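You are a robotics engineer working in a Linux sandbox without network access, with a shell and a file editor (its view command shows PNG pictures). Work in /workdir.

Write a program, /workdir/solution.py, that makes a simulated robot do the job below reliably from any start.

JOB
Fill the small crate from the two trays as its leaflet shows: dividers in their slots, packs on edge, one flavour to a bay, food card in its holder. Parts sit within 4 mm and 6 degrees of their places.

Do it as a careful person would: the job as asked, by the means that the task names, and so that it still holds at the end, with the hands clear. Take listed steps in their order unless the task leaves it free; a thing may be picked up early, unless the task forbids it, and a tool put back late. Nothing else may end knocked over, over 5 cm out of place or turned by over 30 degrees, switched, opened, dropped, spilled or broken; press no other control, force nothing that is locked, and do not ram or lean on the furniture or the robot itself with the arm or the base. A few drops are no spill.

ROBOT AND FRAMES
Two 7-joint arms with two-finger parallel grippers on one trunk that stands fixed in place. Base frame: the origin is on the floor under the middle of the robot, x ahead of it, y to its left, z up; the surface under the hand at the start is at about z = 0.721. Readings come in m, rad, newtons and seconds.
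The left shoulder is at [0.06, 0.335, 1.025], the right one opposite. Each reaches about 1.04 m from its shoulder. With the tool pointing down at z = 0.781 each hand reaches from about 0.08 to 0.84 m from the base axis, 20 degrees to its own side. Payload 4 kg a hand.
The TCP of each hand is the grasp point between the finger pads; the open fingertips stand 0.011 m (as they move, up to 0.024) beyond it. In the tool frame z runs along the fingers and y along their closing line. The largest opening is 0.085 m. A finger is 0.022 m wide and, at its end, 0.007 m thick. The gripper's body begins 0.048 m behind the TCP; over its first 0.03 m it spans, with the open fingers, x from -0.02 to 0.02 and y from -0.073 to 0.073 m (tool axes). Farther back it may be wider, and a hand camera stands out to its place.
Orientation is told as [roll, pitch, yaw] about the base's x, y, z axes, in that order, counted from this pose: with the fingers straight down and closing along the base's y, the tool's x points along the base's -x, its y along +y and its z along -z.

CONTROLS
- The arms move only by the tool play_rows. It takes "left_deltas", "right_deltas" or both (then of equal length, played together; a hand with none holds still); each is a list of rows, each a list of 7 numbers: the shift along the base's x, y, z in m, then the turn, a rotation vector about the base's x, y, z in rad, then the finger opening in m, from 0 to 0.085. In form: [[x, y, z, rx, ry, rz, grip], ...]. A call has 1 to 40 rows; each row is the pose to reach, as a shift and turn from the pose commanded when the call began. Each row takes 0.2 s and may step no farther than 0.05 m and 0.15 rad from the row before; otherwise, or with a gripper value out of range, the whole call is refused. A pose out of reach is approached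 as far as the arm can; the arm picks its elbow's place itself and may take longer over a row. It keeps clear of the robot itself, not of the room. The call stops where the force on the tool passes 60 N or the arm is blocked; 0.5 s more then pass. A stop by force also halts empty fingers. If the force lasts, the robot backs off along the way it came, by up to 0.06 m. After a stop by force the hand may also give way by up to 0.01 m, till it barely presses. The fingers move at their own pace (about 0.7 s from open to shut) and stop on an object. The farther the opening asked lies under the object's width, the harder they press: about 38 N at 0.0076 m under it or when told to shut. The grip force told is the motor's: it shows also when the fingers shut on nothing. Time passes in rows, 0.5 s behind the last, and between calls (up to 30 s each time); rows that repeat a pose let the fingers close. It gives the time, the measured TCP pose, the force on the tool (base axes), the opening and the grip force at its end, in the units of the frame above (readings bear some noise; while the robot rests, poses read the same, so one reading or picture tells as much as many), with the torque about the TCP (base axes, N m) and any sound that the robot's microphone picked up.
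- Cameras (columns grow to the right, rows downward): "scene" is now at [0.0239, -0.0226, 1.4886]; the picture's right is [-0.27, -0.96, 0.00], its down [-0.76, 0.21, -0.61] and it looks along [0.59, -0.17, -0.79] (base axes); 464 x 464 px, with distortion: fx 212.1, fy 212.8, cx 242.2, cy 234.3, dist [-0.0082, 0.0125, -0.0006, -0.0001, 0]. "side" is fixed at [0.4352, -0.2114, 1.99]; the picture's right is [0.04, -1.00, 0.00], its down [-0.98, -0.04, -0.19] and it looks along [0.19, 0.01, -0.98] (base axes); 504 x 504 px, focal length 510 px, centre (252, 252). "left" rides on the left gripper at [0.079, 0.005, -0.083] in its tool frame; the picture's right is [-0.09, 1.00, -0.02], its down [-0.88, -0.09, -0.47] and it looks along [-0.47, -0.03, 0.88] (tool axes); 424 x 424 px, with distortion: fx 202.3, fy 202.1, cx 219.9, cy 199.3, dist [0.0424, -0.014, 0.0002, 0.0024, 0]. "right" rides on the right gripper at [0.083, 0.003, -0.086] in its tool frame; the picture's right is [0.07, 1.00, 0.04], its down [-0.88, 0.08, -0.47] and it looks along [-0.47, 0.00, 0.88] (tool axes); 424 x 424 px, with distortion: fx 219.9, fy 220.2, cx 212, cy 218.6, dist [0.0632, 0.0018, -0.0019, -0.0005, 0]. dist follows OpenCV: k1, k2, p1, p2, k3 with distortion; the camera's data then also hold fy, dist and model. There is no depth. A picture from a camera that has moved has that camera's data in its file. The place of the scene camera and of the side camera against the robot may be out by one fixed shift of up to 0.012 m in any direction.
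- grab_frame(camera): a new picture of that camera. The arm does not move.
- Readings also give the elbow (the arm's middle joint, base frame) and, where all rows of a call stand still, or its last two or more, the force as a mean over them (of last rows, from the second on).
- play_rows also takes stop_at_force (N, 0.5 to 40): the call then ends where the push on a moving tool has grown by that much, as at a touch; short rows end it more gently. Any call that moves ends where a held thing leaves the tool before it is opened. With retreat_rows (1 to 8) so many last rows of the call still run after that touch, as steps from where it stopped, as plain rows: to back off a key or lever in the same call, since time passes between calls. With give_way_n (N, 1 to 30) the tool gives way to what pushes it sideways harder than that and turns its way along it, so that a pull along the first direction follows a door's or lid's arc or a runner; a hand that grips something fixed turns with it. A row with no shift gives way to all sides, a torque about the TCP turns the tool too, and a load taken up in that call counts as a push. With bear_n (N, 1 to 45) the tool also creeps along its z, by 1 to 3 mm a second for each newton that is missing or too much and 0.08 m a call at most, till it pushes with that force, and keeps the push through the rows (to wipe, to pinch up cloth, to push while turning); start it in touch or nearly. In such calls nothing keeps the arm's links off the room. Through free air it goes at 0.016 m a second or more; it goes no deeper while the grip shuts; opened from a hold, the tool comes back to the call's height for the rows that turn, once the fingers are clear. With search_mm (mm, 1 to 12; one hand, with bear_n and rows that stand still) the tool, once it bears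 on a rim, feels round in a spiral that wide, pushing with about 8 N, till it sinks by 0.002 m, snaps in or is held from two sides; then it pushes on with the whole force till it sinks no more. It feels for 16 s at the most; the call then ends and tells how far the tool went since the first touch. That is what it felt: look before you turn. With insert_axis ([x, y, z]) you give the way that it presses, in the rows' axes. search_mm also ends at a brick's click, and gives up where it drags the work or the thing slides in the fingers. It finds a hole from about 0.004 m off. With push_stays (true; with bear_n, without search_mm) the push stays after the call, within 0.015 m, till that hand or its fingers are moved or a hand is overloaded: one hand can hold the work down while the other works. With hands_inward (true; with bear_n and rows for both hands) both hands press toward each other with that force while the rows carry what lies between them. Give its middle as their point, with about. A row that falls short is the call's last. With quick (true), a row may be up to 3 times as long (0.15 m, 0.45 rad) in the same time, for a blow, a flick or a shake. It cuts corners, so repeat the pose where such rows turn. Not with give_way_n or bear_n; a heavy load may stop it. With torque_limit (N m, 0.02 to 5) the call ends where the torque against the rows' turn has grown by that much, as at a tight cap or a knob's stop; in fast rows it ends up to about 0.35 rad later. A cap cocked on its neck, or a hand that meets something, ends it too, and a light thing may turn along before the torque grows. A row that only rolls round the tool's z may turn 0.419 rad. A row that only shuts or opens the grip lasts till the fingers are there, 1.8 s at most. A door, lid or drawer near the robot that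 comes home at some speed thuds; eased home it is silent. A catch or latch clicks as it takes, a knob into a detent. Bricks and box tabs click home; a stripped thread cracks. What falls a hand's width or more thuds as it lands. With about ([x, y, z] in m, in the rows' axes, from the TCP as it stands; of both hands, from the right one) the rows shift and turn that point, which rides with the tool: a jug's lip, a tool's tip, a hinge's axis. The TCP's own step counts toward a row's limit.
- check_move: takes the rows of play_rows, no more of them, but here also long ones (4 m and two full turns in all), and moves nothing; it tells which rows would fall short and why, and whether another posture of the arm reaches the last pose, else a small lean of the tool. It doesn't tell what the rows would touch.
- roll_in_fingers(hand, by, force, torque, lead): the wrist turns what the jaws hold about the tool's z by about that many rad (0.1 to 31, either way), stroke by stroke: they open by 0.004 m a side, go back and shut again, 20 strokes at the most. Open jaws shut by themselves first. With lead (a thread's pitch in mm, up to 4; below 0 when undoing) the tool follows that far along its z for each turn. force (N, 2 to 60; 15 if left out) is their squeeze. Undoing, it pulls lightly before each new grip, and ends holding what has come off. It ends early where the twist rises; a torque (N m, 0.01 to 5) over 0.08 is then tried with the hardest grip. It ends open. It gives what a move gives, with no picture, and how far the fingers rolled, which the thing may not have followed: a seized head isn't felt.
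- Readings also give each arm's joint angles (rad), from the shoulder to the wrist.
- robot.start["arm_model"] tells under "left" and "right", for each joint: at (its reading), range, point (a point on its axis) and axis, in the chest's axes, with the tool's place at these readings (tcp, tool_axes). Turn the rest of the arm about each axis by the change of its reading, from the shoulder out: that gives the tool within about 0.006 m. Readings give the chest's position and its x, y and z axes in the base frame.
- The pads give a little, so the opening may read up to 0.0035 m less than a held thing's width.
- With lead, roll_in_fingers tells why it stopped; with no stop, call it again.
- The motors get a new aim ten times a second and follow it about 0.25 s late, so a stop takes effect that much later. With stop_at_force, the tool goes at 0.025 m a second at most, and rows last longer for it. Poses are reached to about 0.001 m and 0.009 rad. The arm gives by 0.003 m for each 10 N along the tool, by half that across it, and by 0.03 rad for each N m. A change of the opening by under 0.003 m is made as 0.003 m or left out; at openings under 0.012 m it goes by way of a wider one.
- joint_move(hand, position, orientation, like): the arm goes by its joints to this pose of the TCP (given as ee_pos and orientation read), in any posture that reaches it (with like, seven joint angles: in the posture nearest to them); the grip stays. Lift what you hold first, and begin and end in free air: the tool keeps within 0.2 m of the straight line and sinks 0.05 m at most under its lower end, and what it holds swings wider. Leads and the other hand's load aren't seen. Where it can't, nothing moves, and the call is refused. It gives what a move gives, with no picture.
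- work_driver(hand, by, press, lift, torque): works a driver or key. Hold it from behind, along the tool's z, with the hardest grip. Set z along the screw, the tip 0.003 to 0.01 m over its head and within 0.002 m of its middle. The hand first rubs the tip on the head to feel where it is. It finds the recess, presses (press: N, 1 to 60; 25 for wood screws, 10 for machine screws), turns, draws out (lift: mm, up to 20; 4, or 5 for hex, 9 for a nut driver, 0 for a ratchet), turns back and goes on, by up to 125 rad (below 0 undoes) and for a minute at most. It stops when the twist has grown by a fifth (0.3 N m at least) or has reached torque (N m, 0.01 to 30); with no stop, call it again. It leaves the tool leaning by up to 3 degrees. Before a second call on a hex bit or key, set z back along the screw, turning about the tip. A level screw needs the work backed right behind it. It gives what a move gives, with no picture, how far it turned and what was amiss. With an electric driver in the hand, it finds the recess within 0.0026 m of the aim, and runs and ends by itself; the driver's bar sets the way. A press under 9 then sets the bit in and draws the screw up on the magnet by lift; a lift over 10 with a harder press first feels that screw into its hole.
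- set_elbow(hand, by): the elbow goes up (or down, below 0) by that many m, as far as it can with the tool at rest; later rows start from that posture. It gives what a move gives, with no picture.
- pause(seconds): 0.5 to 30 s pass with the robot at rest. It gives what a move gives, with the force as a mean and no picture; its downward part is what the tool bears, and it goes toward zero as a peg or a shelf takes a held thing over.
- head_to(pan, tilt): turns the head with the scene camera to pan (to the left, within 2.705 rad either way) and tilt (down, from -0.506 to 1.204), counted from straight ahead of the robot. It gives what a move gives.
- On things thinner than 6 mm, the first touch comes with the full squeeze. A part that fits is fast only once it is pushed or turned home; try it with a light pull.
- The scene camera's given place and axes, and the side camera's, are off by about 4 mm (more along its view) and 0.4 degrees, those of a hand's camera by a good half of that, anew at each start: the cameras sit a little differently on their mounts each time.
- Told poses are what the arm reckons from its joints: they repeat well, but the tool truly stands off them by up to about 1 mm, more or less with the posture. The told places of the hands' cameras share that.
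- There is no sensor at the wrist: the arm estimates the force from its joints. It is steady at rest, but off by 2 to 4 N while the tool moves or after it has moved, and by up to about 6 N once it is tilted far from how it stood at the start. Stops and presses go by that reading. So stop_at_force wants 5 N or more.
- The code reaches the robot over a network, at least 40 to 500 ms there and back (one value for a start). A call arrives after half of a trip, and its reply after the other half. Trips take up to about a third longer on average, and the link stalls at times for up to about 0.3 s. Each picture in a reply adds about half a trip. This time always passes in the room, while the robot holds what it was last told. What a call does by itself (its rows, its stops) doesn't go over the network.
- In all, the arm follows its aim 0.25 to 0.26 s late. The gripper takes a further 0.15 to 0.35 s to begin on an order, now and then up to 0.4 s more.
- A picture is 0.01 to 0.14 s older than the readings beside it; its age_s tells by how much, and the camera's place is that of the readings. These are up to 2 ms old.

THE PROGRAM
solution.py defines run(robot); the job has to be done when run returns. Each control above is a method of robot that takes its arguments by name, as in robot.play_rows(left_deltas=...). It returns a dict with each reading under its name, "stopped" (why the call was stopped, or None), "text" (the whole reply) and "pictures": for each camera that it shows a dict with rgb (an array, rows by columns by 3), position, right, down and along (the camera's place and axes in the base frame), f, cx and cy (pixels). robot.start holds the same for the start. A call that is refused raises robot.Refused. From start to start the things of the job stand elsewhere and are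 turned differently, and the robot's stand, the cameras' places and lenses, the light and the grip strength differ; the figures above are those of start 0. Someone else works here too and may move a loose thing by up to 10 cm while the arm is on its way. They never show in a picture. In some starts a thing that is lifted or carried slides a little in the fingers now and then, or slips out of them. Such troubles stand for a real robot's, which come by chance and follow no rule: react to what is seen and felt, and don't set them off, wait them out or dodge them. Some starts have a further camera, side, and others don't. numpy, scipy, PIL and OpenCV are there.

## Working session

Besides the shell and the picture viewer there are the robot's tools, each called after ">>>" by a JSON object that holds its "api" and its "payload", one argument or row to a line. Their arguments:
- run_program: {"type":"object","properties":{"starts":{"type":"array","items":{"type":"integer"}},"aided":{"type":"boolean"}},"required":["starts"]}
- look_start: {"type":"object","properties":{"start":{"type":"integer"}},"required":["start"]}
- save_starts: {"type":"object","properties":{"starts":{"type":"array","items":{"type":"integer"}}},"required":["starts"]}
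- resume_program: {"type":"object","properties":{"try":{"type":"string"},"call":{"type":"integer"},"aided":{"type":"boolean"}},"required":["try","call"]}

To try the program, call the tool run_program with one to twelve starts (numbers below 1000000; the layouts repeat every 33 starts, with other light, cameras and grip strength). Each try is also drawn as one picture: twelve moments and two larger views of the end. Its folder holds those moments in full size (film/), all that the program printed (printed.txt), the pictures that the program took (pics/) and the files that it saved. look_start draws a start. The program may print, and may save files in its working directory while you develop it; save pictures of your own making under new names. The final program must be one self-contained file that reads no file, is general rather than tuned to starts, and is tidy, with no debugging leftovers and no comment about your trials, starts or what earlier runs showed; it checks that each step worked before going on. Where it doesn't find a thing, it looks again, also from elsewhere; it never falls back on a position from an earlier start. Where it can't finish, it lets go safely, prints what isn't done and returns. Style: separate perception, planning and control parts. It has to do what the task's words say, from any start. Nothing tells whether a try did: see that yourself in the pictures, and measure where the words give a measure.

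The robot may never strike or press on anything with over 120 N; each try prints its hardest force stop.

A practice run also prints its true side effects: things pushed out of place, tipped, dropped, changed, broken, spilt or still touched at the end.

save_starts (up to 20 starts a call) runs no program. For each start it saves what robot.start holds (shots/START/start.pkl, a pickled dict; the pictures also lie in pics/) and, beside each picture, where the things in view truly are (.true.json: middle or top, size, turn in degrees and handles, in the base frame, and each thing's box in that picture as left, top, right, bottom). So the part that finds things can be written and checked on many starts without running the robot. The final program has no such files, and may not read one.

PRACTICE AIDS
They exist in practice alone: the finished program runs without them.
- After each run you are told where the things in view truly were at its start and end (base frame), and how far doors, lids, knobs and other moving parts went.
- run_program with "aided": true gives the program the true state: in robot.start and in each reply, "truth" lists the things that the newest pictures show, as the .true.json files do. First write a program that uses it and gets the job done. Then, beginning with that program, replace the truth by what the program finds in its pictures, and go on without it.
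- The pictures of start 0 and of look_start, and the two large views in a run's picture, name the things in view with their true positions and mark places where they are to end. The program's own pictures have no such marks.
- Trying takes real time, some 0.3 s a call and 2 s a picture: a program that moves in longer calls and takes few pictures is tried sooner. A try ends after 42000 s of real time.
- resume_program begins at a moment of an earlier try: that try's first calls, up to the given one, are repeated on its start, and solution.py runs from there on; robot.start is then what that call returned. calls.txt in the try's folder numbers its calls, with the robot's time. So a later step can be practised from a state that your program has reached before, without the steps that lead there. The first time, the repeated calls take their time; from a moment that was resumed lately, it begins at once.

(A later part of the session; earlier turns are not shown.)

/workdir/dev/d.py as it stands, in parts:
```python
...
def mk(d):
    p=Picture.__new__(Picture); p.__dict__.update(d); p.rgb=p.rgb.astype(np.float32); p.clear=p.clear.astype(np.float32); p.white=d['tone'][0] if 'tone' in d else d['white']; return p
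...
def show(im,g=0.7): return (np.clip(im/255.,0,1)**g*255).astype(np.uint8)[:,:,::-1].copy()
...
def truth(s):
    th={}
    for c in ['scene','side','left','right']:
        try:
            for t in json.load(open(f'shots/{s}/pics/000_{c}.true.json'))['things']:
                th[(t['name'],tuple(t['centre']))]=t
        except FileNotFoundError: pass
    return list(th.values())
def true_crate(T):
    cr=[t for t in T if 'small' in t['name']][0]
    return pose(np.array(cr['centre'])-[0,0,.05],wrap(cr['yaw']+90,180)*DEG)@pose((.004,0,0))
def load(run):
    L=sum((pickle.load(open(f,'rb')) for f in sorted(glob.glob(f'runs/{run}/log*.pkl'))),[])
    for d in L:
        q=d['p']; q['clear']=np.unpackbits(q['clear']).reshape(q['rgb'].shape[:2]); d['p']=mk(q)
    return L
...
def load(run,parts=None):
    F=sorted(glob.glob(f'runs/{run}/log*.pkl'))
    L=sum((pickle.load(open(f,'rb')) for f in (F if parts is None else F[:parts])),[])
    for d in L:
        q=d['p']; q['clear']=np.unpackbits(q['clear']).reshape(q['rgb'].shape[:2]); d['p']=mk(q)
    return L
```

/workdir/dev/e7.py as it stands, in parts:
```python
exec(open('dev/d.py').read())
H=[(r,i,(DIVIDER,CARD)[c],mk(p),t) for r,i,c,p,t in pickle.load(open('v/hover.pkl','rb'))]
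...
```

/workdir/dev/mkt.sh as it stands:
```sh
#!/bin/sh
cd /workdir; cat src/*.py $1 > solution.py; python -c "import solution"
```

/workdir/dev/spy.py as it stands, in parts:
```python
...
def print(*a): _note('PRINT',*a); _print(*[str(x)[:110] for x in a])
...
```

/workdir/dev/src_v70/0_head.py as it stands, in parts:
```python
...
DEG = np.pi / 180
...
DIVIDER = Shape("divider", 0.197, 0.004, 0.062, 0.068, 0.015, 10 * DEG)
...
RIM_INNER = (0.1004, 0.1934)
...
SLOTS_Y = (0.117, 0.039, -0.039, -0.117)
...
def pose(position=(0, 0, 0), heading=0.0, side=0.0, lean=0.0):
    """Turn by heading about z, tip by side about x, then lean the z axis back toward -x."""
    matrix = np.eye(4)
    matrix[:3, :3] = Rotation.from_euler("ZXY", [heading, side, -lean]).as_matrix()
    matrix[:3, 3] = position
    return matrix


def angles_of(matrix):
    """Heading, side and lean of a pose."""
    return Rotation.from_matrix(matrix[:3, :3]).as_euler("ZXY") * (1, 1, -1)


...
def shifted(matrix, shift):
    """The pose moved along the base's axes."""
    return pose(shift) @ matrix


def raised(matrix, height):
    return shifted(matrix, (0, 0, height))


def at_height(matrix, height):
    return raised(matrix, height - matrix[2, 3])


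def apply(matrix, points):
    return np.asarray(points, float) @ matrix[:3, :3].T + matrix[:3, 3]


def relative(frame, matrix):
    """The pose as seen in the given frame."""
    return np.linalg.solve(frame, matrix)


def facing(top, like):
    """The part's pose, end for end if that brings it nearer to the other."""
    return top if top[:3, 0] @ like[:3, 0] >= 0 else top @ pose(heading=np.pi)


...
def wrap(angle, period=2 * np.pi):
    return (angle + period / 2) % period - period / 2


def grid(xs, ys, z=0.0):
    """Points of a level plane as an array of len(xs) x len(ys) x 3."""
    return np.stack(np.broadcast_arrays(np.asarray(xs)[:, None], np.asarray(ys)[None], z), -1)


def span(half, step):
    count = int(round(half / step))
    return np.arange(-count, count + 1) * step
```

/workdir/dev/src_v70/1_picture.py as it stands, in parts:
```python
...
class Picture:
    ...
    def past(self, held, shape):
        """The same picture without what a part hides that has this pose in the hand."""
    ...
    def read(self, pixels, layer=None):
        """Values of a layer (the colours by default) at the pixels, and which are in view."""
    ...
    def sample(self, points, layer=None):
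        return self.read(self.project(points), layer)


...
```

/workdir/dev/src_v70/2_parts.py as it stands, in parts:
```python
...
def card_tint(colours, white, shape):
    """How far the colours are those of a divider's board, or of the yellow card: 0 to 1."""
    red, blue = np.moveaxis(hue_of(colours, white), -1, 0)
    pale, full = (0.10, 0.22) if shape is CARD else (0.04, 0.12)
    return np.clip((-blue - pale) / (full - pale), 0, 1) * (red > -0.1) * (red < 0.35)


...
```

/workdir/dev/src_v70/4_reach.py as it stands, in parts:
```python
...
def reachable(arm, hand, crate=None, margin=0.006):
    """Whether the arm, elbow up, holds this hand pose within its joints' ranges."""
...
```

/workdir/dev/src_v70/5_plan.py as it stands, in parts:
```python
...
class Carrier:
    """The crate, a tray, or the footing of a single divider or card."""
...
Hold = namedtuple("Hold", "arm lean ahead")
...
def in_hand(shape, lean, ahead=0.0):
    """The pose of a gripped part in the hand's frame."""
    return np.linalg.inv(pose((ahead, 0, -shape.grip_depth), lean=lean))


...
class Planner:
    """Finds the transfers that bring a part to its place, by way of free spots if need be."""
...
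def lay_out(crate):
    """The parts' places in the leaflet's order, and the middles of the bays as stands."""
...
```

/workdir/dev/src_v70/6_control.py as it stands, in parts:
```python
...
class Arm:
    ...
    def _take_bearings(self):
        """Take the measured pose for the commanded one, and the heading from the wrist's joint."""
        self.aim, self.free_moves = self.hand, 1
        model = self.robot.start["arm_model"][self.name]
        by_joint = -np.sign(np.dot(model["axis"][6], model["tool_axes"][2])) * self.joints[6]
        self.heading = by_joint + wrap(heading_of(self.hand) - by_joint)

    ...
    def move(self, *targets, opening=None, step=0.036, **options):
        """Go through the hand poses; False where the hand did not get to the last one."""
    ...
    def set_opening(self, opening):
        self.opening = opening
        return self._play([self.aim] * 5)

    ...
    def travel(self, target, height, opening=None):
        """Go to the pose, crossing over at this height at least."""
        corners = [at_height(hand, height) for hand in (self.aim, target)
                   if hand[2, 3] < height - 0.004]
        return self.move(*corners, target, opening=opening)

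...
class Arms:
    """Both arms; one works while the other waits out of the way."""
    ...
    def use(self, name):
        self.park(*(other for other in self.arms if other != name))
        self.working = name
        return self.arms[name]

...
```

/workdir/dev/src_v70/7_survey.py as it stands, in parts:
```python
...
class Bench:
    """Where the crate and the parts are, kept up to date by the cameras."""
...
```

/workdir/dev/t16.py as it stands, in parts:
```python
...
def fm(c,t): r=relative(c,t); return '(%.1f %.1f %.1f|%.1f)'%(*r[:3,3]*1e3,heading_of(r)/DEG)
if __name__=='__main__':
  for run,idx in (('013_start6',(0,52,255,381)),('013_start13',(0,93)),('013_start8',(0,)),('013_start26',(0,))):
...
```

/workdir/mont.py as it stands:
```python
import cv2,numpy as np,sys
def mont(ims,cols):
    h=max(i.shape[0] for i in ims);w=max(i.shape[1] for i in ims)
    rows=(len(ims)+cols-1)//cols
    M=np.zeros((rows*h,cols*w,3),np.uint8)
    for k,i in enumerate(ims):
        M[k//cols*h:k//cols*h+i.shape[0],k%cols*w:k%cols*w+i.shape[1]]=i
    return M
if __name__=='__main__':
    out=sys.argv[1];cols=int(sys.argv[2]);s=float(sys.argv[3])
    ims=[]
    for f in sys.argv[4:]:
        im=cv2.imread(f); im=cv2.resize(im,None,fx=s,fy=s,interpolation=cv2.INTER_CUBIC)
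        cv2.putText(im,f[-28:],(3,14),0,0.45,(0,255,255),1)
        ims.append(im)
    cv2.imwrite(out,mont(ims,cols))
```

>>> {"api": "run_program", "payload": {
  "starts": [900,901,902,903,904,905,907,908,909,910],
  "aided": true
}}

```text
start 900: the program ran to its end; ended at 259 s after 111 calls; force stops 0; side effects: none; picture: runs/071_start900/film.png
truly, at the start (base frame, m): small blue crate middle [0.678, -0.008, 0.773], turned -86.0 degrees; card divider middle [0.515, 0.089, 0.76], turned -86.0 degrees; card divider middle [0.529, -0.126, 0.76], turned 94.0 degrees; card divider middle [0.486, 0.087, 0.76], turned -86.0 degrees; card divider middle [0.5, -0.128, 0.76], turned 94.0 degrees; food card middle [0.464, -0.022, 0.764], turned -86.0 degrees; vanilla tray pack middle [0.457, 0.323, 0.771], turned -86.0 degrees; strawberry tray pack middle [0.497, 0.326, 0.771], turned -86.0 degrees; pandan tray pack middle [0.537, 0.328, 0.771], turned -86.0 degrees; chocolate tray pack middle [0.577, 0.331, 0.771], turned -86.0 degrees; strawberry tray pack middle [0.617, 0.333, 0.771], turned -86.0 degrees; orange tray pack middle [0.657, 0.336, 0.771], turned -86.0 degrees; vanilla tray pack middle [0.739, -0.339, 0.771], turned -83.0 degrees; pandan tray pack middle [0.659, -0.349, 0.771], turned -83.0 degrees; chocolate tray pack middle [0.697, 0.338, 0.771], turned -87.0 degrees; pandan tray pack middle [0.54, -0.362, 0.771], turned -85.0 degrees
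truly, at the end (base frame, m): small blue crate middle [0.678, -0.009, 0.773], turned -86.0 degrees; card divider middle [0.515, 0.089, 0.76], turned -86.0 degrees; card divider middle [0.685, -0.044, 0.743], turned 33.0 degrees; card divider middle [0.675, 0.108, 0.758], turned -176.0 degrees; card divider middle [0.68, 0.031, 0.758], turned 4.0 degrees; food card middle [0.464, -0.022, 0.764], turned -86.0 degrees; vanilla tray pack middle [0.457, 0.323, 0.771], turned -86.0 degrees; strawberry tray pack middle [0.497, 0.326, 0.771], turned -86.0 degrees; pandan tray pack middle [0.537, 0.328, 0.771], turned -86.0 degrees; chocolate tray pack middle [0.577, 0.331, 0.771], turned -86.0 degrees; strawberry tray pack middle [0.617, 0.333, 0.771], turned -86.0 degrees; orange tray pack middle [0.657, 0.336, 0.771], turned -86.0 degrees; vanilla tray pack middle [0.739, -0.339, 0.771], turned -83.0 degrees; pandan tray pack middle [0.659, -0.349, 0.771], turned -83.0 degrees; chocolate tray pack middle [0.697, 0.338, 0.771], turned -87.0 degrees; pandan tray pack middle [0.54, -0.362, 0.771], turned -85.0 degrees
k 2 mode 3 right call 85 [  1. -37.  21.] 30 64

start 901: the program ran to its end; ended at 185 s after 80 calls; force stops 0; side effects: none; picture: runs/071_start901/film.png
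truly, at the start (base frame, m): small blue crate middle [0.727, -0.092, 0.777], turned -91.0 degrees; card divider middle [0.553, 0.029, 0.764], turned -90.0 degrees; card divider middle [0.555, -0.187, 0.764], turned 90.0 degrees; card divider middle [0.524, 0.028, 0.764], turned -90.0 degrees; card divider middle [0.526, -0.188, 0.764], turned 90.0 degrees; food card middle [0.496, -0.08, 0.768], turned 90.0 degrees; vanilla tray pack middle [0.512, 0.258, 0.775], turned -89.0 degrees; strawberry tray pack middle [0.552, 0.259, 0.775], turned -89.0 degrees; pandan tray pack middle [0.592, 0.259, 0.775], turned -89.0 degrees; chocolate tray pack middle [0.632, 0.259, 0.775], turned -89.0 degrees; strawberry tray pack middle [0.672, 0.26, 0.775], turned -89.0 degrees; orange tray pack middle [0.712, 0.26, 0.775], turned -89.0 degrees; vanilla tray pack middle [0.752, 0.261, 0.775], turned 91.0 degrees; pandan tray pack middle [0.792, 0.261, 0.775], turned 91.0 degrees; chocolate tray pack middle [0.513, -0.448, 0.775], turned 95.0 degrees; pandan tray pack middle [0.553, -0.445, 0.775], turned 95.0 degrees
truly, at the end (base frame, m): small blue crate middle [0.727, -0.092, 0.777], turned -91.0 degrees; card divider middle [0.553, 0.029, 0.764], turned -90.0 degrees; card divider middle [0.555, -0.187, 0.764], turned 90.0 degrees; card divider middle [0.734, 0.01, 0.733], turned 145.0 degrees; card divider middle [0.526, -0.188, 0.764], turned 90.0 degrees; food card middle [0.496, -0.08, 0.768], turned 90.0 degrees; vanilla tray pack middle [0.512, 0.258, 0.775], turned -89.0 degrees; strawberry tray pack middle [0.552, 0.259, 0.775], turned -89.0 degrees; pandan tray pack middle [0.592, 0.259, 0.775], turned -89.0 degrees; chocolate tray pack middle [0.632,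 0.259, 0.775], turned -89.0 degrees; strawberry tray pack middle [0.672, 0.26, 0.775], turned -89.0 degrees; orange tray pack middle [0.712, 0.26, 0.775], turned -89.0 degrees; vanilla tray pack middle [0.752, 0.261, 0.775], turned 91.0 degrees; pandan tray pack middle [0.792, 0.261, 0.775], turned 91.0 degrees; chocolate tray pack middle [0.513, -0.448, 0.775], turned 95.0 degrees; pandan tray pack middle [0.553, -0.445, 0.775], turned 95.0 degrees
k 0 mode 2 left call 54 [ -0. 102.   6.] -33 90

start 902: the program ran to its end; ended at 255 s after 111 calls; force stops 0; side effects: none; picture: runs/071_start902/film.png
truly, at the start (base frame, m): small blue crate middle [0.711, 0.022, 0.771], turned -94.0 degrees; card divider middle [0.544, 0.154, 0.758], turned -92.0 degrees; card divider middle [0.52, -0.061, 0.758], turned 83.0 degrees; card divider middle [0.515, 0.156, 0.758], turned -92.0 degrees; card divider middle [0.489, -0.067, 0.758], turned 84.0 degrees; food card middle [0.481, 0.049, 0.762], turned 88.0 degrees; vanilla tray pack middle [0.511, 0.41, 0.769], turned -86.0 degrees; strawberry tray pack middle [0.551, 0.413, 0.769], turned -86.0 degrees; pandan tray pack middle [0.591, 0.416, 0.769], turned -86.0 degrees; chocolate tray pack middle [0.63, 0.419, 0.769], turned -86.0 degrees; strawberry tray pack middle [0.67, 0.422, 0.769], turned -86.0 degrees; orange tray pack middle [0.71, 0.425, 0.769], turned -86.0 degrees; vanilla tray pack middle [0.75, 0.427, 0.769], turned 94.0 degrees; pandan tray pack middle [0.553, -0.297, 0.769], turned 86.0 degrees; chocolate tray pack middle [0.473, -0.29, 0.769], turned 85.0 degrees; pandan tray pack middle [0.513, -0.293, 0.769], turned 85.0 degrees
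truly, at the end (base frame, m): small blue crate middle [0.711, 0.022, 0.771], turned -94.0 degrees; card divider middle [0.719, 0.061, 0.756], turned 176.0 degrees; card divider middle [0.52, -0.061, 0.758], turned 83.0 degrees; card divider middle [0.724, 0.139, 0.756], turned 175.0 degrees; card divider middle [0.708, -0.037, 0.727], turned 34.0 degrees; food card middle [0.481, 0.049, 0.762], turned 88.0 degrees; vanilla tray pack middle [0.511, 0.41, 0.769], turned -86.0 degrees; strawberry tray pack middle [0.551, 0.413, 0.769], turned -86.0 degrees; pandan tray pack middle [0.591, 0.416, 0.769], turned -86.0 degrees; chocolate tray pack middle [0.63, 0.419, 0.769], turned -86.0 degrees; strawberry tray pack middle [0.67, 0.422, 0.769], turned -86.0 degrees; orange tray pack middle [0.71, 0.425, 0.769], turned -86.0 degrees; vanilla tray pack middle [0.75, 0.427, 0.769], turned 94.0 degrees; pandan tray pack middle [0.553, -0.297, 0.769], turned 86.0 degrees; chocolate tray pack middle [0.473, -0.29, 0.769], turned 85.0 degrees; pandan tray pack middle [0.513, -0.293, 0.769], turned 85.0 degrees
k 2 mode 3 right call 85 [ -3. -59.   6.] 38 90

start 903: the program ran to its end; ended at 168 s after 77 calls; force stops 0; side effects: none; picture: runs/071_start903/film.png
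truly, at the start (base frame, m): small blue crate middle [0.597, 0.099, 0.769], turned -77.0 degrees; card divider middle [0.42, 0.168, 0.756], turned -77.0 degrees; card divider middle [0.469, -0.042, 0.756], turned 103.0 degrees; card divider middle [0.391, 0.161, 0.756], turned -77.0 degrees; card divider middle [0.441, -0.049, 0.756], turned 103.0 degrees; food card middle [0.404, 0.042, 0.76], turned 103.0 degrees; vanilla tray pack middle [0.32, 0.392, 0.767], turned -73.0 degrees; strawberry tray pack middle [0.358, 0.403, 0.767], turned -73.0 degrees; pandan tray pack middle [0.397, 0.415, 0.767], turned -73.0 degrees; chocolate tray pack middle [0.435, 0.427, 0.767], turned -73.0 degrees; strawberry tray pack middle [0.473, 0.439, 0.767], turned -73.0 degrees; orange tray pack middle [0.511, 0.451, 0.767], turned -73.0 degrees; vanilla tray pack middle [0.487, -0.284, 0.767], turned -73.0 degrees; pandan tray pack middle [0.588, 0.475, 0.767], turned 107.0 degrees; chocolate tray pack middle [0.564, -0.261, 0.767], turned 107.0 degrees; pandan tray pack middle [0.526, -0.273, 0.767], turned 107.0 degrees
truly, at the end (base frame, m): small blue crate middle [0.597, 0.099, 0.769], turned -77.0 degrees; card divider middle [0.419, 0.168, 0.756], turned -77.0 degrees; card divider middle [0.469, -0.042, 0.756], turned 103.0 degrees; card divider middle [0.391, 0.161, 0.756], turned -77.0 degrees; card divider middle [0.441, -0.049, 0.756], turned 103.0 degrees; food card middle [0.403, 0.042, 0.76], turned 103.0 degrees; vanilla tray pack middle [0.32, 0.392, 0.767], turned -73.0 degrees; strawberry tray pack middle [0.358, 0.403, 0.767], turned -73.0 degrees; pandan tray pack middle [0.397, 0.415, 0.767], turned -73.0 degrees; chocolate tray pack middle [0.435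, 0.427, 0.767], turned -73.0 degrees; strawberry tray pack middle [0.473, 0.439, 0.767], turned -73.0 degrees; orange tray pack middle [0.511, 0.451, 0.767], turned -73.0 degrees; vanilla tray pack middle [0.487, -0.284, 0.767], turned -73.0 degrees; pandan tray pack middle [0.588, 0.475, 0.767], turned 107.0 degrees; chocolate tray pack middle [0.564, -0.261, 0.767], turned 107.0 degrees; pandan tray pack middle [0.526, -0.273, 0.767], turned 107.0 degrees
the divider slipped out while lifting
call 51

start 904: the program ran to its end; ended at 264 s after 111 calls; force stops 0; side effects: none; picture: runs/071_start904/film.png
truly, at the start (base frame, m): small blue crate middle [0.745, -0.075, 0.765], turned -93.0 degrees; card divider middle [0.594, 0.042, 0.752], turned -93.0 degrees; card divider middle [0.582, -0.173, 0.752], turned 87.0 degrees; card divider middle [0.565, 0.044, 0.752], turned -93.0 degrees; card divider middle [0.553, -0.172, 0.752], turned 87.0 degrees; food card middle [0.541, -0.059, 0.756], turned 85.0 degrees; vanilla tray pack middle [0.567, 0.333, 0.763], turned -100.0 degrees; strawberry tray pack middle [0.607, 0.326, 0.763], turned -100.0 degrees; pandan tray pack middle [0.646, 0.32, 0.763], turned -100.0 degrees; chocolate tray pack middle [0.686, 0.313, 0.763], turned -100.0 degrees; strawberry tray pack middle [0.725, 0.306, 0.763], turned -100.0 degrees; orange tray pack middle [0.765, 0.3, 0.763], turned -100.0 degrees; vanilla tray pack middle [0.598, -0.405, 0.763], turned 87.0 degrees; pandan tray pack middle [0.638, -0.407, 0.763], turned 87.0 degrees; chocolate tray pack middle [0.518, -0.402, 0.763], turned 88.0 degrees; pandan tray pack middle [0.717, -0.41, 0.763], turned -92.0 degrees
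truly, at the end (base frame, m): small blue crate middle [0.745, -0.075, 0.765], turned -93.0 degrees; card divider middle [0.594, 0.042, 0.752], turned -94.0 degrees; card divider middle [0.759, -0.113, 0.798], turned -3.0 degrees; card divider middle [0.756, 0.042, 0.75], turned 176.0 degrees; card divider middle [0.752, -0.036, 0.75], turned -4.0 degrees; food card middle [0.54, -0.059, 0.756], turned 85.0 degrees; vanilla tray pack middle [0.567, 0.333, 0.763], turned -100.0 degrees; strawberry tray pack middle [0.607, 0.326, 0.763], turned -100.0 degrees; pandan tray pack middle [0.646, 0.32, 0.763], turned -100.0 degrees; chocolate tray pack middle [0.686, 0.313, 0.763], turned -100.0 degrees; strawberry tray pack middle [0.725, 0.306, 0.763], turned -100.0 degrees; orange tray pack middle [0.765, 0.3, 0.763], turned -100.0 degrees; vanilla tray pack middle [0.598, -0.405, 0.763], turned 87.0 degrees; pandan tray pack middle [0.638, -0.407, 0.763], turned 87.0 degrees; chocolate tray pack middle [0.518, -0.402, 0.763], turned 88.0 degrees; pandan tray pack middle [0.717, -0.41, 0.763], turned -92.0 degrees
k 2 mode 0 right call 85 [ 13. -38.  83.] 1 32

start 905: the program ran to its end; ended at 291 s after 126 calls; force stops 0; side effects: none; picture: runs/071_start905/film.png
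truly, at the start (base frame, m): small blue crate middle [0.736, 0.001, 0.771], turned -80.0 degrees; card divider middle [0.554, 0.09, 0.758], turned -84.0 degrees; card divider middle [0.577, -0.124, 0.758], turned 96.0 degrees; card divider middle [0.525, 0.087, 0.758], turned -84.0 degrees; card divider middle [0.549, -0.127, 0.758], turned 96.0 degrees; food card middle [0.508, -0.023, 0.762], turned 96.0 degrees; vanilla tray pack middle [0.467, 0.402, 0.769], turned -86.0 degrees; strawberry tray pack middle [0.506, 0.405, 0.769], turned -86.0 degrees; pandan tray pack middle [0.546, 0.408, 0.769], turned -86.0 degrees; chocolate tray pack middle [0.586, 0.411, 0.769], turned -86.0 degrees; strawberry tray pack middle [0.626, 0.414, 0.769], turned -86.0 degrees; orange tray pack middle [0.666, 0.417, 0.769], turned -86.0 degrees; vanilla tray pack middle [0.615, -0.354, 0.769], turned -81.0 degrees; pandan tray pack middle [0.694, -0.342, 0.769], turned -81.0 degrees; chocolate tray pack middle [0.773, -0.33, 0.769], turned 99.0 degrees; pandan tray pack middle [0.654, -0.348, 0.769], turned 99.0 degrees
truly, at the end (base frame, m): small blue crate middle [0.736, 0.001, 0.771], turned -80.0 degrees; card divider middle [0.734, 0.039, 0.756], turned -170.0 degrees; card divider middle [0.76, -0.118, 0.741], turned 38.0 degrees; card divider middle [0.721, 0.116, 0.756], turned -170.0 degrees; card divider middle [0.747, -0.038, 0.756], turned 10.0 degrees; food card middle [0.508, -0.023, 0.762], turned 96.0 degrees; vanilla tray pack middle [0.467, 0.402, 0.769], turned -86.0 degrees; strawberry tray pack middle [0.506, 0.405, 0.769], turned -86.0 degrees; pandan tray pack middle [0.546, 0.408, 0.769], turned -86.0 degrees; chocolate tray pack middle [0.586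, 0.411, 0.769], turned -86.0 degrees; strawberry tray pack middle [0.626, 0.414, 0.769], turned -86.0 degrees; orange tray pack middle [0.666, 0.417, 0.769], turned -86.0 degrees; vanilla tray pack middle [0.615, -0.354, 0.769], turned -81.0 degrees; pandan tray pack middle [0.694, -0.342, 0.769], turned -81.0 degrees; chocolate tray pack middle [0.773, -0.33, 0.769], turned 99.0 degrees; pandan tray pack middle [0.654, -0.348, 0.769], turned 99.0 degrees
k 3 mode 2 right call 100 [  -1. -122.   21.] 28 62

start 907: the program ran to its end; ended at 262 s after 111 calls; force stops 0; side effects: none; picture: runs/071_start907/film.png
truly, at the start (base frame, m): small blue crate middle [0.686, -0.085, 0.775], turned -97.0 degrees; card divider middle [0.553, 0.066, 0.762], turned -96.0 degrees; card divider middle [0.53, -0.148, 0.762], turned 84.0 degrees; card divider middle [0.524, 0.069, 0.762], turned -96.0 degrees; card divider middle [0.501, -0.145, 0.762], turned 84.0 degrees; food card middle [0.484, -0.035, 0.766], turned 84.0 degrees; vanilla tray pack middle [0.546, 0.346, 0.773], turned -103.0 degrees; strawberry tray pack middle [0.585, 0.337, 0.773], turned -103.0 degrees; pandan tray pack middle [0.624, 0.328, 0.773], turned -103.0 degrees; chocolate tray pack middle [0.663, 0.318, 0.773], turned -103.0 degrees; strawberry tray pack middle [0.702, 0.309, 0.773], turned -103.0 degrees; orange tray pack middle [0.741, 0.3, 0.773], turned -103.0 degrees; vanilla tray pack middle [0.78, 0.292, 0.773], turned 77.0 degrees; pandan tray pack middle [0.819, 0.281, 0.773], turned 77.0 degrees; chocolate tray pack middle [0.451, -0.384, 0.773], turned 74.0 degrees; pandan tray pack middle [0.528, -0.406, 0.773], turned 74.0 degrees
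truly, at the end (base frame, m): small blue crate middle [0.688, -0.085, 0.775], turned -97.0 degrees; card divider middle [0.551, 0.067, 0.762], turned -96.0 degrees; card divider middle [0.697, -0.047, 0.76], turned -7.0 degrees; card divider middle [0.689, -0.123, 0.76], turned -150.0 degrees; card divider middle [0.707, 0.031, 0.76], turned -7.0 degrees; food card middle [0.483, -0.035, 0.766], turned 84.0 degrees; vanilla tray pack middle [0.546, 0.346, 0.773], turned -103.0 degrees; strawberry tray pack middle [0.585, 0.337, 0.773], turned -103.0 degrees; pandan tray pack middle [0.624, 0.328, 0.773], turned -103.0 degrees; chocolate tray pack middle [0.663, 0.318, 0.773], turned -103.0 degrees; strawberry tray pack middle [0.702, 0.309, 0.773], turned -103.0 degrees; orange tray pack middle [0.741, 0.3, 0.773], turned -103.0 degrees; vanilla tray pack middle [0.78, 0.292, 0.773], turned 77.0 degrees; pandan tray pack middle [0.819, 0.281, 0.773], turned 77.0 degrees; chocolate tray pack middle [0.451, -0.384, 0.773], turned 74.0 degrees; pandan tray pack middle [0.528, -0.406, 0.773], turned 74.0 degrees
k 2 mode 1 right call 85 [  2. -37.  36.] 37 0

start 908: the program ran to its end; ended at 243 s after 110 calls; force stops 0; side effects: none; picture: runs/071_start908/film.png
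truly, at the start (base frame, m): small blue crate middle [0.639, 0.217, 0.768], turned -76.0 degrees; card divider middle [0.46, 0.282, 0.755], turned -76.0 degrees; card divider middle [0.514, 0.073, 0.755], turned 104.0 degrees; card divider middle [0.432, 0.275, 0.755], turned -76.0 degrees; card divider middle [0.472, 0.069, 0.755], turned 103.0 degrees; food card middle [0.431, 0.163, 0.759], turned 104.0 degrees; vanilla tray pack middle [0.36, 0.501, 0.766], turned -76.0 degrees; strawberry tray pack middle [0.398, 0.511, 0.766], turned -76.0 degrees; pandan tray pack middle [0.437, 0.521, 0.766], turned -76.0 degrees; chocolate tray pack middle [0.476, 0.531, 0.766], turned -76.0 degrees; strawberry tray pack middle [0.515, 0.541, 0.766], turned -76.0 degrees; orange tray pack middle [0.553, 0.551, 0.766], turned -76.0 degrees; vanilla tray pack middle [0.718, -0.114, 0.766], turned -67.0 degrees; pandan tray pack middle [0.571, -0.177, 0.766], turned -67.0 degrees; chocolate tray pack middle [0.534, -0.193, 0.766], turned 114.0 degrees; pandan tray pack middle [0.645, -0.146, 0.766], turned -67.0 degrees
truly, at the end (base frame, m): small blue crate middle [0.639, 0.217, 0.768], turned -76.0 degrees; card divider middle [0.633, 0.256, 0.753], turned -166.0 degrees; card divider middle [0.514, 0.073, 0.755], turned 104.0 degrees; card divider middle [0.614, 0.331, 0.753], turned -165.0 degrees; card divider middle [0.654, 0.177, 0.724], turned 162.0 degrees; food card middle [0.431, 0.163, 0.759], turned 104.0 degrees; vanilla tray pack middle [0.36, 0.501, 0.766], turned -76.0 degrees; strawberry tray pack middle [0.398, 0.511, 0.766], turned -76.0 degrees; pandan tray pack middle [0.437, 0.521, 0.766], turned -76.0 degrees; chocolate tray pack middle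 [0.476, 0.531, 0.766], turned -76.0 degrees; strawberry tray pack middle [0.515, 0.541, 0.766], turned -76.0 degrees; orange tray pack middle [0.553, 0.551, 0.766], turned -76.0 degrees; vanilla tray pack middle [0.718, -0.114, 0.766], turned -67.0 degrees; pandan tray pack middle [0.571, -0.177, 0.766], turned -67.0 degrees; chocolate tray pack middle [0.534, -0.193, 0.766], turned 114.0 degrees; pandan tray pack middle [0.645, -0.146, 0.766], turned -67.0 degrees
k 2 mode 3 left call 84 [  0. -42.   6.] -32 90

start 909: the program ran to its end; ended at 189 s after 80 calls; force stops 0; side effects: none; picture: runs/071_start909/film.png
truly, at the start (base frame, m): small blue crate middle [0.657, -0.039, 0.775], turned -88.0 degrees; card divider middle [0.477, 0.058, 0.762], turned -87.0 degrees; card divider middle [0.49, -0.157, 0.762], turned 93.0 degrees; card divider middle [0.448, 0.056, 0.762], turned -87.0 degrees; card divider middle [0.461, -0.159, 0.762], turned 93.0 degrees; food card middle [0.426, -0.053, 0.766], turned 93.0 degrees; vanilla tray pack middle [0.412, 0.295, 0.773], turned -82.0 degrees; strawberry tray pack middle [0.452, 0.3, 0.773], turned -82.0 degrees; pandan tray pack middle [0.491, 0.306, 0.773], turned -82.0 degrees; chocolate tray pack middle [0.531, 0.311, 0.773], turned -82.0 degrees; strawberry tray pack middle [0.571, 0.317, 0.773], turned -82.0 degrees; orange tray pack middle [0.61, 0.322, 0.773], turned -82.0 degrees; vanilla tray pack middle [0.611, -0.385, 0.773], turned -89.0 degrees; pandan tray pack middle [0.731, -0.385, 0.773], turned -89.0 degrees; chocolate tray pack middle [0.531, -0.385, 0.773], turned -90.0 degrees; pandan tray pack middle [0.571, -0.385, 0.773], turned 90.0 degrees
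truly, at the end (base frame, m): small blue crate middle [0.657, -0.039, 0.775], turned -88.0 degrees; card divider middle [0.476, 0.058, 0.762], turned -86.0 degrees; card divider middle [0.49, -0.157, 0.762], turned 94.0 degrees; card divider middle [0.657, 0.077, 0.819], turned -4.0 degrees; card divider middle [0.461, -0.159, 0.762], turned 94.0 degrees; food card middle [0.425, -0.053, 0.766], turned 94.0 degrees; vanilla tray pack middle [0.412, 0.295, 0.773], turned -82.0 degrees; strawberry tray pack middle [0.452, 0.3, 0.773], turned -82.0 degrees; pandan tray pack middle [0.491, 0.306, 0.773], turned -82.0 degrees; chocolate tray pack middle [0.531, 0.311, 0.773], turned -82.0 degrees; strawberry tray pack middle [0.571, 0.317, 0.773], turned -82.0 degrees; orange tray pack middle [0.61, 0.322, 0.773], turned -82.0 degrees; vanilla tray pack middle [0.611, -0.385, 0.773], turned -89.0 degrees; pandan tray pack middle [0.731, -0.385, 0.773], turned -89.0 degrees; chocolate tray pack middle [0.531, -0.385, 0.773], turned -90.0 degrees; pandan tray pack middle [0.571, -0.385, 0.773], turned 90.0 degrees
k 0 mode 0 left call 54 [  1. 116.  94.] -6 5

start 910: the program ran to its end; ended at 253 s after 111 calls; force stops 0; side effects: none; picture: runs/071_start910/film.png
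truly, at the start (base frame, m): small blue crate middle [0.766, -0.211, 0.762], turned -99.0 degrees; card divider middle [0.628, -0.08, 0.749], turned -99.0 degrees; card divider middle [0.594, -0.293, 0.749], turned 81.0 degrees; card divider middle [0.6, -0.075, 0.749], turned -99.0 degrees; card divider middle [0.566, -0.288, 0.749], turned 81.0 degrees; food card middle [0.564, -0.169, 0.753], turned 83.0 degrees; vanilla tray pack middle [0.624, 0.171, 0.76], turned -99.0 degrees; strawberry tray pack middle [0.664, 0.164, 0.76], turned -99.0 degrees; pandan tray pack middle [0.703, 0.158, 0.76], turned -99.0 degrees; chocolate tray pack middle [0.743, 0.151, 0.76], turned -99.0 degrees; strawberry tray pack middle [0.782, 0.145, 0.76], turned -99.0 degrees; orange tray pack middle [0.822, 0.138, 0.76], turned -99.0 degrees; vanilla tray pack middle [0.861, 0.131, 0.76], turned 81.0 degrees; pandan tray pack middle [0.9, 0.125, 0.76], turned 81.0 degrees; chocolate tray pack middle [0.543, -0.529, 0.76], turned 83.0 degrees; pandan tray pack middle [0.742, -0.552, 0.76], turned 83.0 degrees
truly, at the end (base frame, m): small blue crate middle [0.766, -0.211, 0.762], turned -99.0 degrees; card divider middle [0.629, -0.08, 0.749], turned -99.0 degrees; card divider middle [0.777, -0.174, 0.747], turned -9.0 degrees; card divider middle [0.766, -0.247, 0.747], turned -171.0 degrees; card divider middle [0.789, -0.096, 0.747], turned -9.0 degrees; food card middle [0.564, -0.169, 0.753], turned 83.0 degrees; vanilla tray pack middle [0.624, 0.171, 0.76], turned -99.0 degrees; strawberry tray pack middle [0.664, 0.164, 0.76], turned -99.0 degrees; pandan tray pack middle [0.703, 0.158, 0.76], turned -99.0 degrees; chocolate tray pack middle [0.743, 0.151, 0.76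], turned -99.0 degrees; strawberry tray pack middle [0.782, 0.145, 0.76], turned -99.0 degrees; orange tray pack middle [0.822, 0.138, 0.76], turned -99.0 degrees; vanilla tray pack middle [0.861, 0.131, 0.76], turned 81.0 degrees; pandan tray pack middle [0.9, 0.125, 0.76], turned 81.0 degrees; chocolate tray pack middle [0.543, -0.529, 0.76], turned 83.0 degrees; pandan tray pack middle [0.742, -0.552, 0.76], turned 83.0 degrees
k 2 mode 2 right call 85 [  1. -35.  35.] 18 0
```

```bash
cd /workdir && cat > dev/t_edge.py <<'E'


def run(robot):
    arms=Arms(robot); bench=Bench(robot,arms)
    board=pose((0.734,0.010,0.733),-35*DEG); floor=0.731
    A=arms.use('left'); B=arms.arms['right']
    def say(t,a): print(t,(a.hand[:3,3]*1e3).round(1),(angles_of(a.hand)/DEG).round(),'w %.1f f %.0f'%(a.width*1e3,a.squeeze),a.reply[a.name+'_contact_force'],a.stopped[:70])
    def tr(a,name):
        r=robot.grab_frame(camera=a); cv2.imwrite(name+'.png',r['pictures'][a]['rgb'][:,:,::-1])
        print([(t['centre'],t['yaw'],t['tilt']) for t in r['truth'] if 'divider' in t['name'] and (t['tilt'] or t['centre'][2]>.77)])
    a=0.0
    for lean in np.arange(0,40,2)*DEG:
        hand=board@pose((a,0,0.011*np.sin(lean)),lean=lean)
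        if reachable('left',hand) and reachable('left',raised(hand,.12)): break
    print('lean',lean/DEG)
    A.travel(raised(hand,.03),.87,0.072); say('above',A)
    A.move(raised(hand,-.02),step=.003,stop_at_force=6); say('touch',A)
    t=A.hand
    A.move(at_height(hand,t[2,3]+.003)); say('back',A)
    for o in (.0615,.058):
        A.set_opening(o); say('grip',A)
        if A.squeeze>5: break
    A.move(raised(A.aim,.125),step=.012); say('lift',A); tr('left','lift')
    meet=pose((0.58,0,0.93),side=-45*DEG)
    A.move(meet@pose((a,0,-.004),lean=lean)); say('meet',A); tr('left','meet')
    top=meet@pose(side=90*DEG)@pose((0,0,.031))
    hb=top@np.linalg.inv(in_hand(DIVIDER,10*DEG,a+.045))
    B.move(shifted(hb,top[:3,2]*.055),opening=.024); say('B above',B); tr('right','babove')
    B.move(hb,step=.005,stop_at_force=8); say('B astride',B); tr('right','bastride'); tr('scene','sc')
    print(B.reply['text'][:300])
    B.set_opening(0); say('B grip',B)
    A.set_opening(.075); say('A open',A)
    A.move(shifted(A.aim,meet[:3,2]*.06),step=.012); say('A back',A); tr('right','bhold')
E
dev/mkt.sh dev/t_edge.py
```

```text
(no output)
```

>>> {"api": "resume_program", "payload": {
  "try": "071_start901",
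  "call": 54,
  "aided": true
}}

```text
start 901: the program ran to its end; ended at 173 s after 18 calls; force stops 0; side effects: order divider is still touched; picture: runs/072_start901/film.png
truly, at the start (base frame, m): small blue crate middle [0.727, -0.092, 0.777], turned -91.0 degrees; card divider middle [0.553, 0.029, 0.764], turned -90.0 degrees; card divider middle [0.555, -0.187, 0.764], turned 90.0 degrees; card divider middle [0.524, 0.028, 0.764], turned -90.0 degrees; card divider middle [0.526, -0.188, 0.764], turned 90.0 degrees; food card middle [0.496, -0.08, 0.768], turned 90.0 degrees; vanilla tray pack middle [0.512, 0.258, 0.775], turned -89.0 degrees; strawberry tray pack middle [0.552, 0.259, 0.775], turned -89.0 degrees; pandan tray pack middle [0.592, 0.259, 0.775], turned -89.0 degrees; chocolate tray pack middle [0.632, 0.259, 0.775], turned -89.0 degrees; strawberry tray pack middle [0.672, 0.26, 0.775], turned -89.0 degrees; orange tray pack middle [0.712, 0.26, 0.775], turned -89.0 degrees; vanilla tray pack middle [0.752, 0.261, 0.775], turned 91.0 degrees; pandan tray pack middle [0.792, 0.261, 0.775], turned 91.0 degrees; chocolate tray pack middle [0.513, -0.448, 0.775], turned 95.0 degrees; pandan tray pack middle [0.553, -0.445, 0.775], turned 95.0 degrees
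truly, at the end (base frame, m): small blue crate middle [0.727, -0.092, 0.777], turned -91.0 degrees; card divider middle [0.553, 0.029, 0.764], turned -90.0 degrees; card divider middle [0.555, -0.187, 0.764], turned 90.0 degrees; card divider middle [0.58, 0.0, 0.93], turned -180.0 degrees; card divider middle [0.526, -0.188, 0.764], turned 90.0 degrees; food card middle [0.496, -0.08, 0.768], turned 90.0 degrees; vanilla tray pack middle [0.512, 0.258, 0.775], turned -89.0 degrees; strawberry tray pack middle [0.552, 0.259, 0.775], turned -89.0 degrees; pandan tray pack middle [0.592, 0.259, 0.775], turned -89.0 degrees; chocolate tray pack middle [0.632, 0.259, 0.775], turned -89.0 degrees; strawberry tray pack middle [0.672, 0.26, 0.775], turned -89.0 degrees; orange tray pack middle [0.712, 0.26, 0.775], turned -89.0 degrees; vanilla tray pack middle [0.752, 0.261, 0.775], turned 91.0 degrees; pandan tray pack middle [0.792, 0.261, 0.775], turned 91.0 degrees; chocolate tray pack middle [0.513, -0.448, 0.775], turned 95.0 degrees; pandan tray pack middle [0.553, -0.445, 0.775], turned 95.0 degrees
lean 8.0
above [733.8   9.2 764. ] [-35.   0.   8.] w 72.0 f 0 [0.2, -1.1, -0.1] 
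touch [734.8   9.9 723.9] [-35.   0.   8.] w 72.5 f 0 [-1.4, 1.5, 1.6] stopped in row 17 (left hand): the force on the tool changed by as muc
back [734.7  10.2 726.3] [-35.   0.   8.] w 72.0 f 0 [-0.6, 1.7, 0.5] 
grip [734.8  10.4 727. ] [-35.   0.   8.] w 61.9 f 0 [-0.7, 1.0, 0.4] 
grip [734.8  10.3 727.2] [-35.   0.   8.] w 61.9 f 20 [0.4, 0.9, 0.2] 
lift [734.2  10.7 851.7] [-35.   0.   8.] w 61.9 f 20 [0.4, 0.4, 0.6] 
[([0.733, 0.011, 0.858], 145.0, 90)]
meet [580.4  -2.9 927.3] [  0. -45.   8.] w 61.9 f 20 [-0.3, -0.9, 1.2] 
[([0.58, 0.001, 0.932], -180.0, 45)]
B above [624.5 -50.2 980. ] [ 0. 45. 10.] w 24.4 f 0 [-2.9, 1.2, 1.1] 
[([0.58, 0.001, 0.932], -180.0, 45)]
B astride [625.  -10.9 941.5] [ 0. 45. 10.] w 24.4 f 0 [-1.7, -0.1, 1.7] 
[([0.58, 0.001, 0.932], -180.0, 45)]
[([0.58, 0.001, 0.932], -180.0, 45)]
time: 166.4
left_ee_pos: [0.577, 0.0139, 0.9442]
left_orientation: [0.792, 0.099, -3.04]
left_contact_force: [1.5, -0.2, 0.3]
left_moment: [-0.01, 0.34, -0.35]
left_gripper_width: 0.0619
left_grasp_force: 19.9
left_joint angles: [0.208, 0.625, 0.007, 1.66, -1.091, 0.841, 0.499]
left_elbow: [0.3021, 
B grip [624.8 -10.5 942.3] [ 0. 45. 10.] w 3.9 f 17 [-2.1, 1.5, 2.7] 
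A open [580.4  -3.2 927.5] [ -0. -45.   9.] w 75.3 f 0 [0.8, -0.3, 0.9] 
A back [580.   39.4 969.6] [  0. -45.   8.] w 75.3 f 0 [-1.1, -1.3, 0.1] 
[([0.58, 0.0, 0.93], -180.0, 45)]
```

```bash
cd /workdir && cat > dev/r1.py <<'E'
exec(open('dev/d.py').read())
S=pickle.load(open('shots/0/start.pkl','rb')); print(S['arm_model']['left']['range'])
import scipy; print(scipy.__version__)
R=[]
for s in range(33):
    c=true_crate(truth(s)); P=Planner(c,dict(left=0,right=0)); places,_=lay_out(Carrier(c))
    row=''
    for k,pl in enumerate(places[:4]):
        for skew in (33,-33):
            face=c@pose((0,SLOTS_Y[k],.006),skew*DEG); hi=(RIM_INNER[1],)+SLOTS_Y
            best={1:99,2:99}
            for A,B in (('left','right'),('right','left')):
                for a in span(.05,.01):
                    for lean in np.arange(0,46,5):
                        h=face@pose((a,0,0),lean=lean*DEG)
                        q=apply(relative(c,h),grid((-.013,.013),(-.072,.072),.065))
                        if min(hi[k]-q[...,1].max(),q[...,1].min()+RIM_INNER[1],RIM_INNER[0]-abs(q[...,0]).max())<0: continue
                        if reachable(A,h,c) and reachable(A,raised(h,.12),c):
                            best[2]=min(best[2],lean)
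                            if any(P.way(pl,Hold(B,l*DEG,.05-abs(a)),P.UPRIGHT) for l in range(10,46,5)): best[1]=min(best[1],lean)
                            break
            R.append((best[1],best[2])); row+=' %2d/%2d'%R[-1]
    if s%3==0: print(s,c[:2,3],row)
R=np.array(R); print([(m,(R<=m).mean(0)) for m in (0,10,20,30,45)])
E
python dev/r1.py
```

```text
[[-3.05433, 3.05433], [-2.19911, 2.19911], [-3.05433, 3.05433], [0.03491, 2.53073], [-3.05433, 3.05433], [-2.04204, 2.04204], [-3.05433, 3.05433]]
1.16.1
0 [ 0.76 -0.24]   0/ 0 20/20  0/ 0  5/ 5 99/ 0 45/ 0 99/ 0 99/ 0
3 [ 0.62 -0.14]   0/ 0  0/ 0  0/ 0  0/ 0  0/ 0  0/ 0  0/ 0  0/ 0
6 [0.75 0.11]   0/ 0  0/ 0  0/ 0  0/ 0  5/ 5  5/ 5 15/15 15/15
9 [ 0.68 -0.01]   0/ 0  0/ 0  0/ 0  0/ 0  0/ 0  0/ 0  0/ 0  0/ 0
12 [0.6 0.1]   0/ 0  0/ 0  0/ 0  0/ 0  0/ 0  0/ 0  0/ 0  0/ 0
15 [0.65 0.01]   0/ 0  0/ 0  0/ 0  0/ 0  0/ 0  0/ 0  0/ 0  0/ 0
18 [ 0.66 -0.04]   0/ 0  0/ 0  0/ 0  0/ 0  0/ 0  0/ 0  0/ 0  0/ 0
21 [ 0.76 -0.21]   0/ 0 20/20  0/ 0  5/ 5  0/ 0  5/ 0 99/ 0 99/ 0
24 [ 0.7  -0.07]   0/ 0  0/ 0  0/ 0  0/ 0  0/ 0  0/ 0  0/ 0  0/ 0
27 [ 0.68 -0.1 ]   0/ 0  0/ 0  0/ 0  0/ 0  0/ 0  0/ 0  0/ 0  0/ 0
30 [ 0.67 -0.19]   0/ 0  0/ 0  0/ 0  0/ 0  0/ 0  0/ 0 10/ 0 15/ 0
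[(0, array([0.79, 0.86])), (10, array([0.92, 0.97])), (20, array([0.95, 1.  ])), (30, array([0.95, 1.  ])), (45, array([0.96, 1.  ]))]
```

```bash
cd /workdir && cat > dev/f1.py <<'E'
exec(open('dev/d.py').read())
from scipy.optimize import differential_evolution

def upper_edge(middle):
    """A divider's pose, x away from the robot, from a frame in its middle that may be upside down."""
    upright = middle if middle[2, 2] >= 0 else middle @ pose(side=np.pi)
    return facing(upright, np.eye(4)) @ pose((0, 0, DIVIDER.height / 2))

def board_outline(inset):
    """Points along a divider's four edges, so far inside them, about its middle."""
    x, z = DIVIDER.length / 2 - inset, DIVIDER.height / 2 - inset
    points = [grid(span(0.08, 0.032/1.2), (-z, z)), grid((-x, x), span(0.018, 0.018))]
    return np.concatenate([edge.reshape(-1, 3) for edge in points])[:, (0, 2, 1)]

def find_board(pictures, crate, seed=0, pop=40, it=100, **kw):
    probes = np.array([[board_outline(inset), board_outline(-inset)] for inset in (0.002, 0.012)])
    layers = [cv2.GaussianBlur(np.float32(card_tint(p.rgb, p.white, DIVIDER)), (0, 0), 1.5) for p in pictures]
    def costs(values):
        turns = Rotation.from_euler("ZYX", values[3:].T).as_matrix()
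        points = apply(crate, probes @ turns.transpose(0, 2, 1)[:, None, None] + values[:3].T[:, None, None, None])
        score = 0
        for picture, layer in zip(pictures, layers):
            tint, seen = picture.sample(points, layer)
            tint = tint * seen
            score = score + (tint[:, :, 0] - tint[:, :, 1]).mean((1, 2))
        return -score / len(pictures)
    bounds = [(-0.06, 0.06), (-0.18, 0.18), (0.004, 0.11), (-90*DEG, 90*DEG), (-15*DEG, 15*DEG), (-100*DEG, 100*DEG)]
    r = differential_evolution(costs, bounds, popsize=pop, maxiter=it, seed=seed, polish=False, vectorized=True, updating="deferred", **kw)
    m = pose(r.x[:3]); m[:3, :3] = Rotation.from_euler("ZYX", r.x[3:]).as_matrix()
    return -r.fun, upper_edge(crate @ m), r.nit

def cases():
    for f in sorted(glob.glob('runs/*/fall.pkl')):
        d=pickle.load(open(f,'rb'))
        for q in d['P']: q['clear']=np.unpackbits(q['clear']).reshape(q['rgb'].shape[:2])
        yield f[5:-9],d['crate'],[mk(q) for q in d['P']],d['T'],d['k']*('903' not in f)
    for r,i in (('070_start877',29),('070_start849',30)):
        L=load(r); yield r,L[i+12]['crate'],[d['p'] for d in L[i:i+12]],[t for t in L[i+1]['truth'] if 'divider' in t['name']],2
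def masked(P,c,k):
    for y in SLOTS_Y[:k]: P=[p.past(relative(p.hand,c@pose((0,y,.066))),DIVIDER) for p in P]
    return P
if __name__=='__main__':
  for n,c,P,T,k in cases():
    P=masked(P,c,k); out=[]
    for seed in range(3):
        t0=time.process_time(); s,tp,nit=find_board(P,c,seed); m=tp@pose((0,0,-.031))
        t=min(T,key=lambda t:np.linalg.norm(t['centre']-m[:3,3]))
        out.append('%.2f d%.1f y%.0f t%.0f/%d n%d %.0fs'%(s,np.linalg.norm(t['centre']-m[:3,3])*1e3,wrap(np.arctan2(m[1,0],m[0,0])/DEG-t['yaw'],180),np.arccos(m[2,2])/DEG,t['tilt'],nit,time.process_time()-t0))
    print(n[-3:],len(P),' | '.join(out))
E
python dev/f1.py
```

```text
900 12 0.67 d1.8 y-1 t64/64 n44 1s | 0.67 d2.3 y-0 t64/64 n42 1s | 0.67 d1.7 y-1 t63/64 n47 1s
901 12 0.67 d1.2 y0 t89/90 n48 1s | 0.67 d0.9 y0 t88/90 n47 1s | 0.67 d0.7 y0 t89/90 n43 1s
902 12 0.59 d2.6 y0 t86/90 n49 1s | 0.59 d2.1 y0 t86/90 n46 1s | 0.59 d2.4 y-0 t88/90 n43 1s
903 12 0.08 d141.6 y-26 t59/0 n100 1s | 0.08 d144.5 y-29 t61/0 n100 2s | 0.09 d144.6 y65 t47/0 n100 2s
904 12 0.23 d23.1 y-12 t17/32 n75 1s | 0.23 d12.5 y-10 t16/32 n78 1s | 0.23 d18.8 y-12 t16/32 n79 1s
905 12 0.62 d1.1 y0 t61/62 n43 1s | 0.62 d0.8 y0 t62/62 n40 1s | 0.62 d1.5 y-0 t61/62 n35 0s
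907 12 0.26 d37.4 y0 t48/0 n50 1s | 0.38 d3.5 y-0 t1/0 n74 1s | 0.39 d3.0 y-0 t1/0 n56 1s
908 12 0.69 d2.2 y-0 t86/90 n53 1s | 0.69 d2.5 y-0 t87/90 n47 1s | 0.69 d1.7 y-0 t86/90 n47 1s
909 12 0.30 d3.5 y0 t4/5 n58 1s | 0.30 d3.4 y0 t4/5 n57 1s | 0.17 d22.2 y0 t51/5 n47 1s
910 12 0.46 d2.3 y-0 t2/0 n55 1s | 0.46 d2.5 y0 t2/0 n55 1s | 0.46 d2.1 y-0 t2/0 n48 1s
877 12 0.74 d1.0 y-0 t65/117 n42 1s | 0.73 d1.3 y-0 t64/117 n42 1s | 0.74 d1.0 y-0 t65/117 n39 1s
849 12 0.70 d1.5 y0 t88/90 n48 1s | 0.70 d1.0 y0 t89/90 n44 1s | 0.70 d1.3 y0 t86/90 n47 1s
```

```bash
cd /workdir && cat > dev/f2.py <<'E'
__name__='x'; exec(open('dev/f1.py').read())
ims=[]
for n,c,P,T,k in cases():
    if n[-3:] in('904',):
        P=masked(P,c,k)
        for i in (0,2,6,10): ims.append(cv2.resize(show(P[i].rgb,.8),None,fx=.75,fy=.75))
        for i in (0,2,6,10):
            t=card_tint(P[i].rgb,P[i].white,DIVIDER); im=(np.dstack([t,t*P[i].clear,t*P[i].clear])*255).astype(np.uint8); ims.append(cv2.resize(im,None,fx=.75,fy=.75))
cv2.imwrite('v/a.png',mont(ims,4))
E
python dev/f2.py
```

```text
Traceback (most recent call last):
  File "/workdir/dev/f2.py", line 1, in <module>
    __name__='x'; exec(open('dev/f1.py').read())
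                  ~~~~^^^^^^^^^^^^^^^^^^^^^^^^^^
  File "<string>", line 1, in <module>
  File "<string>", line 2, in <module>
  File "<string>", line 738, in <module>
AttributeError: 'NoneType' object has no attribute '__dict__'. Did you mean: '__dir__'?
```

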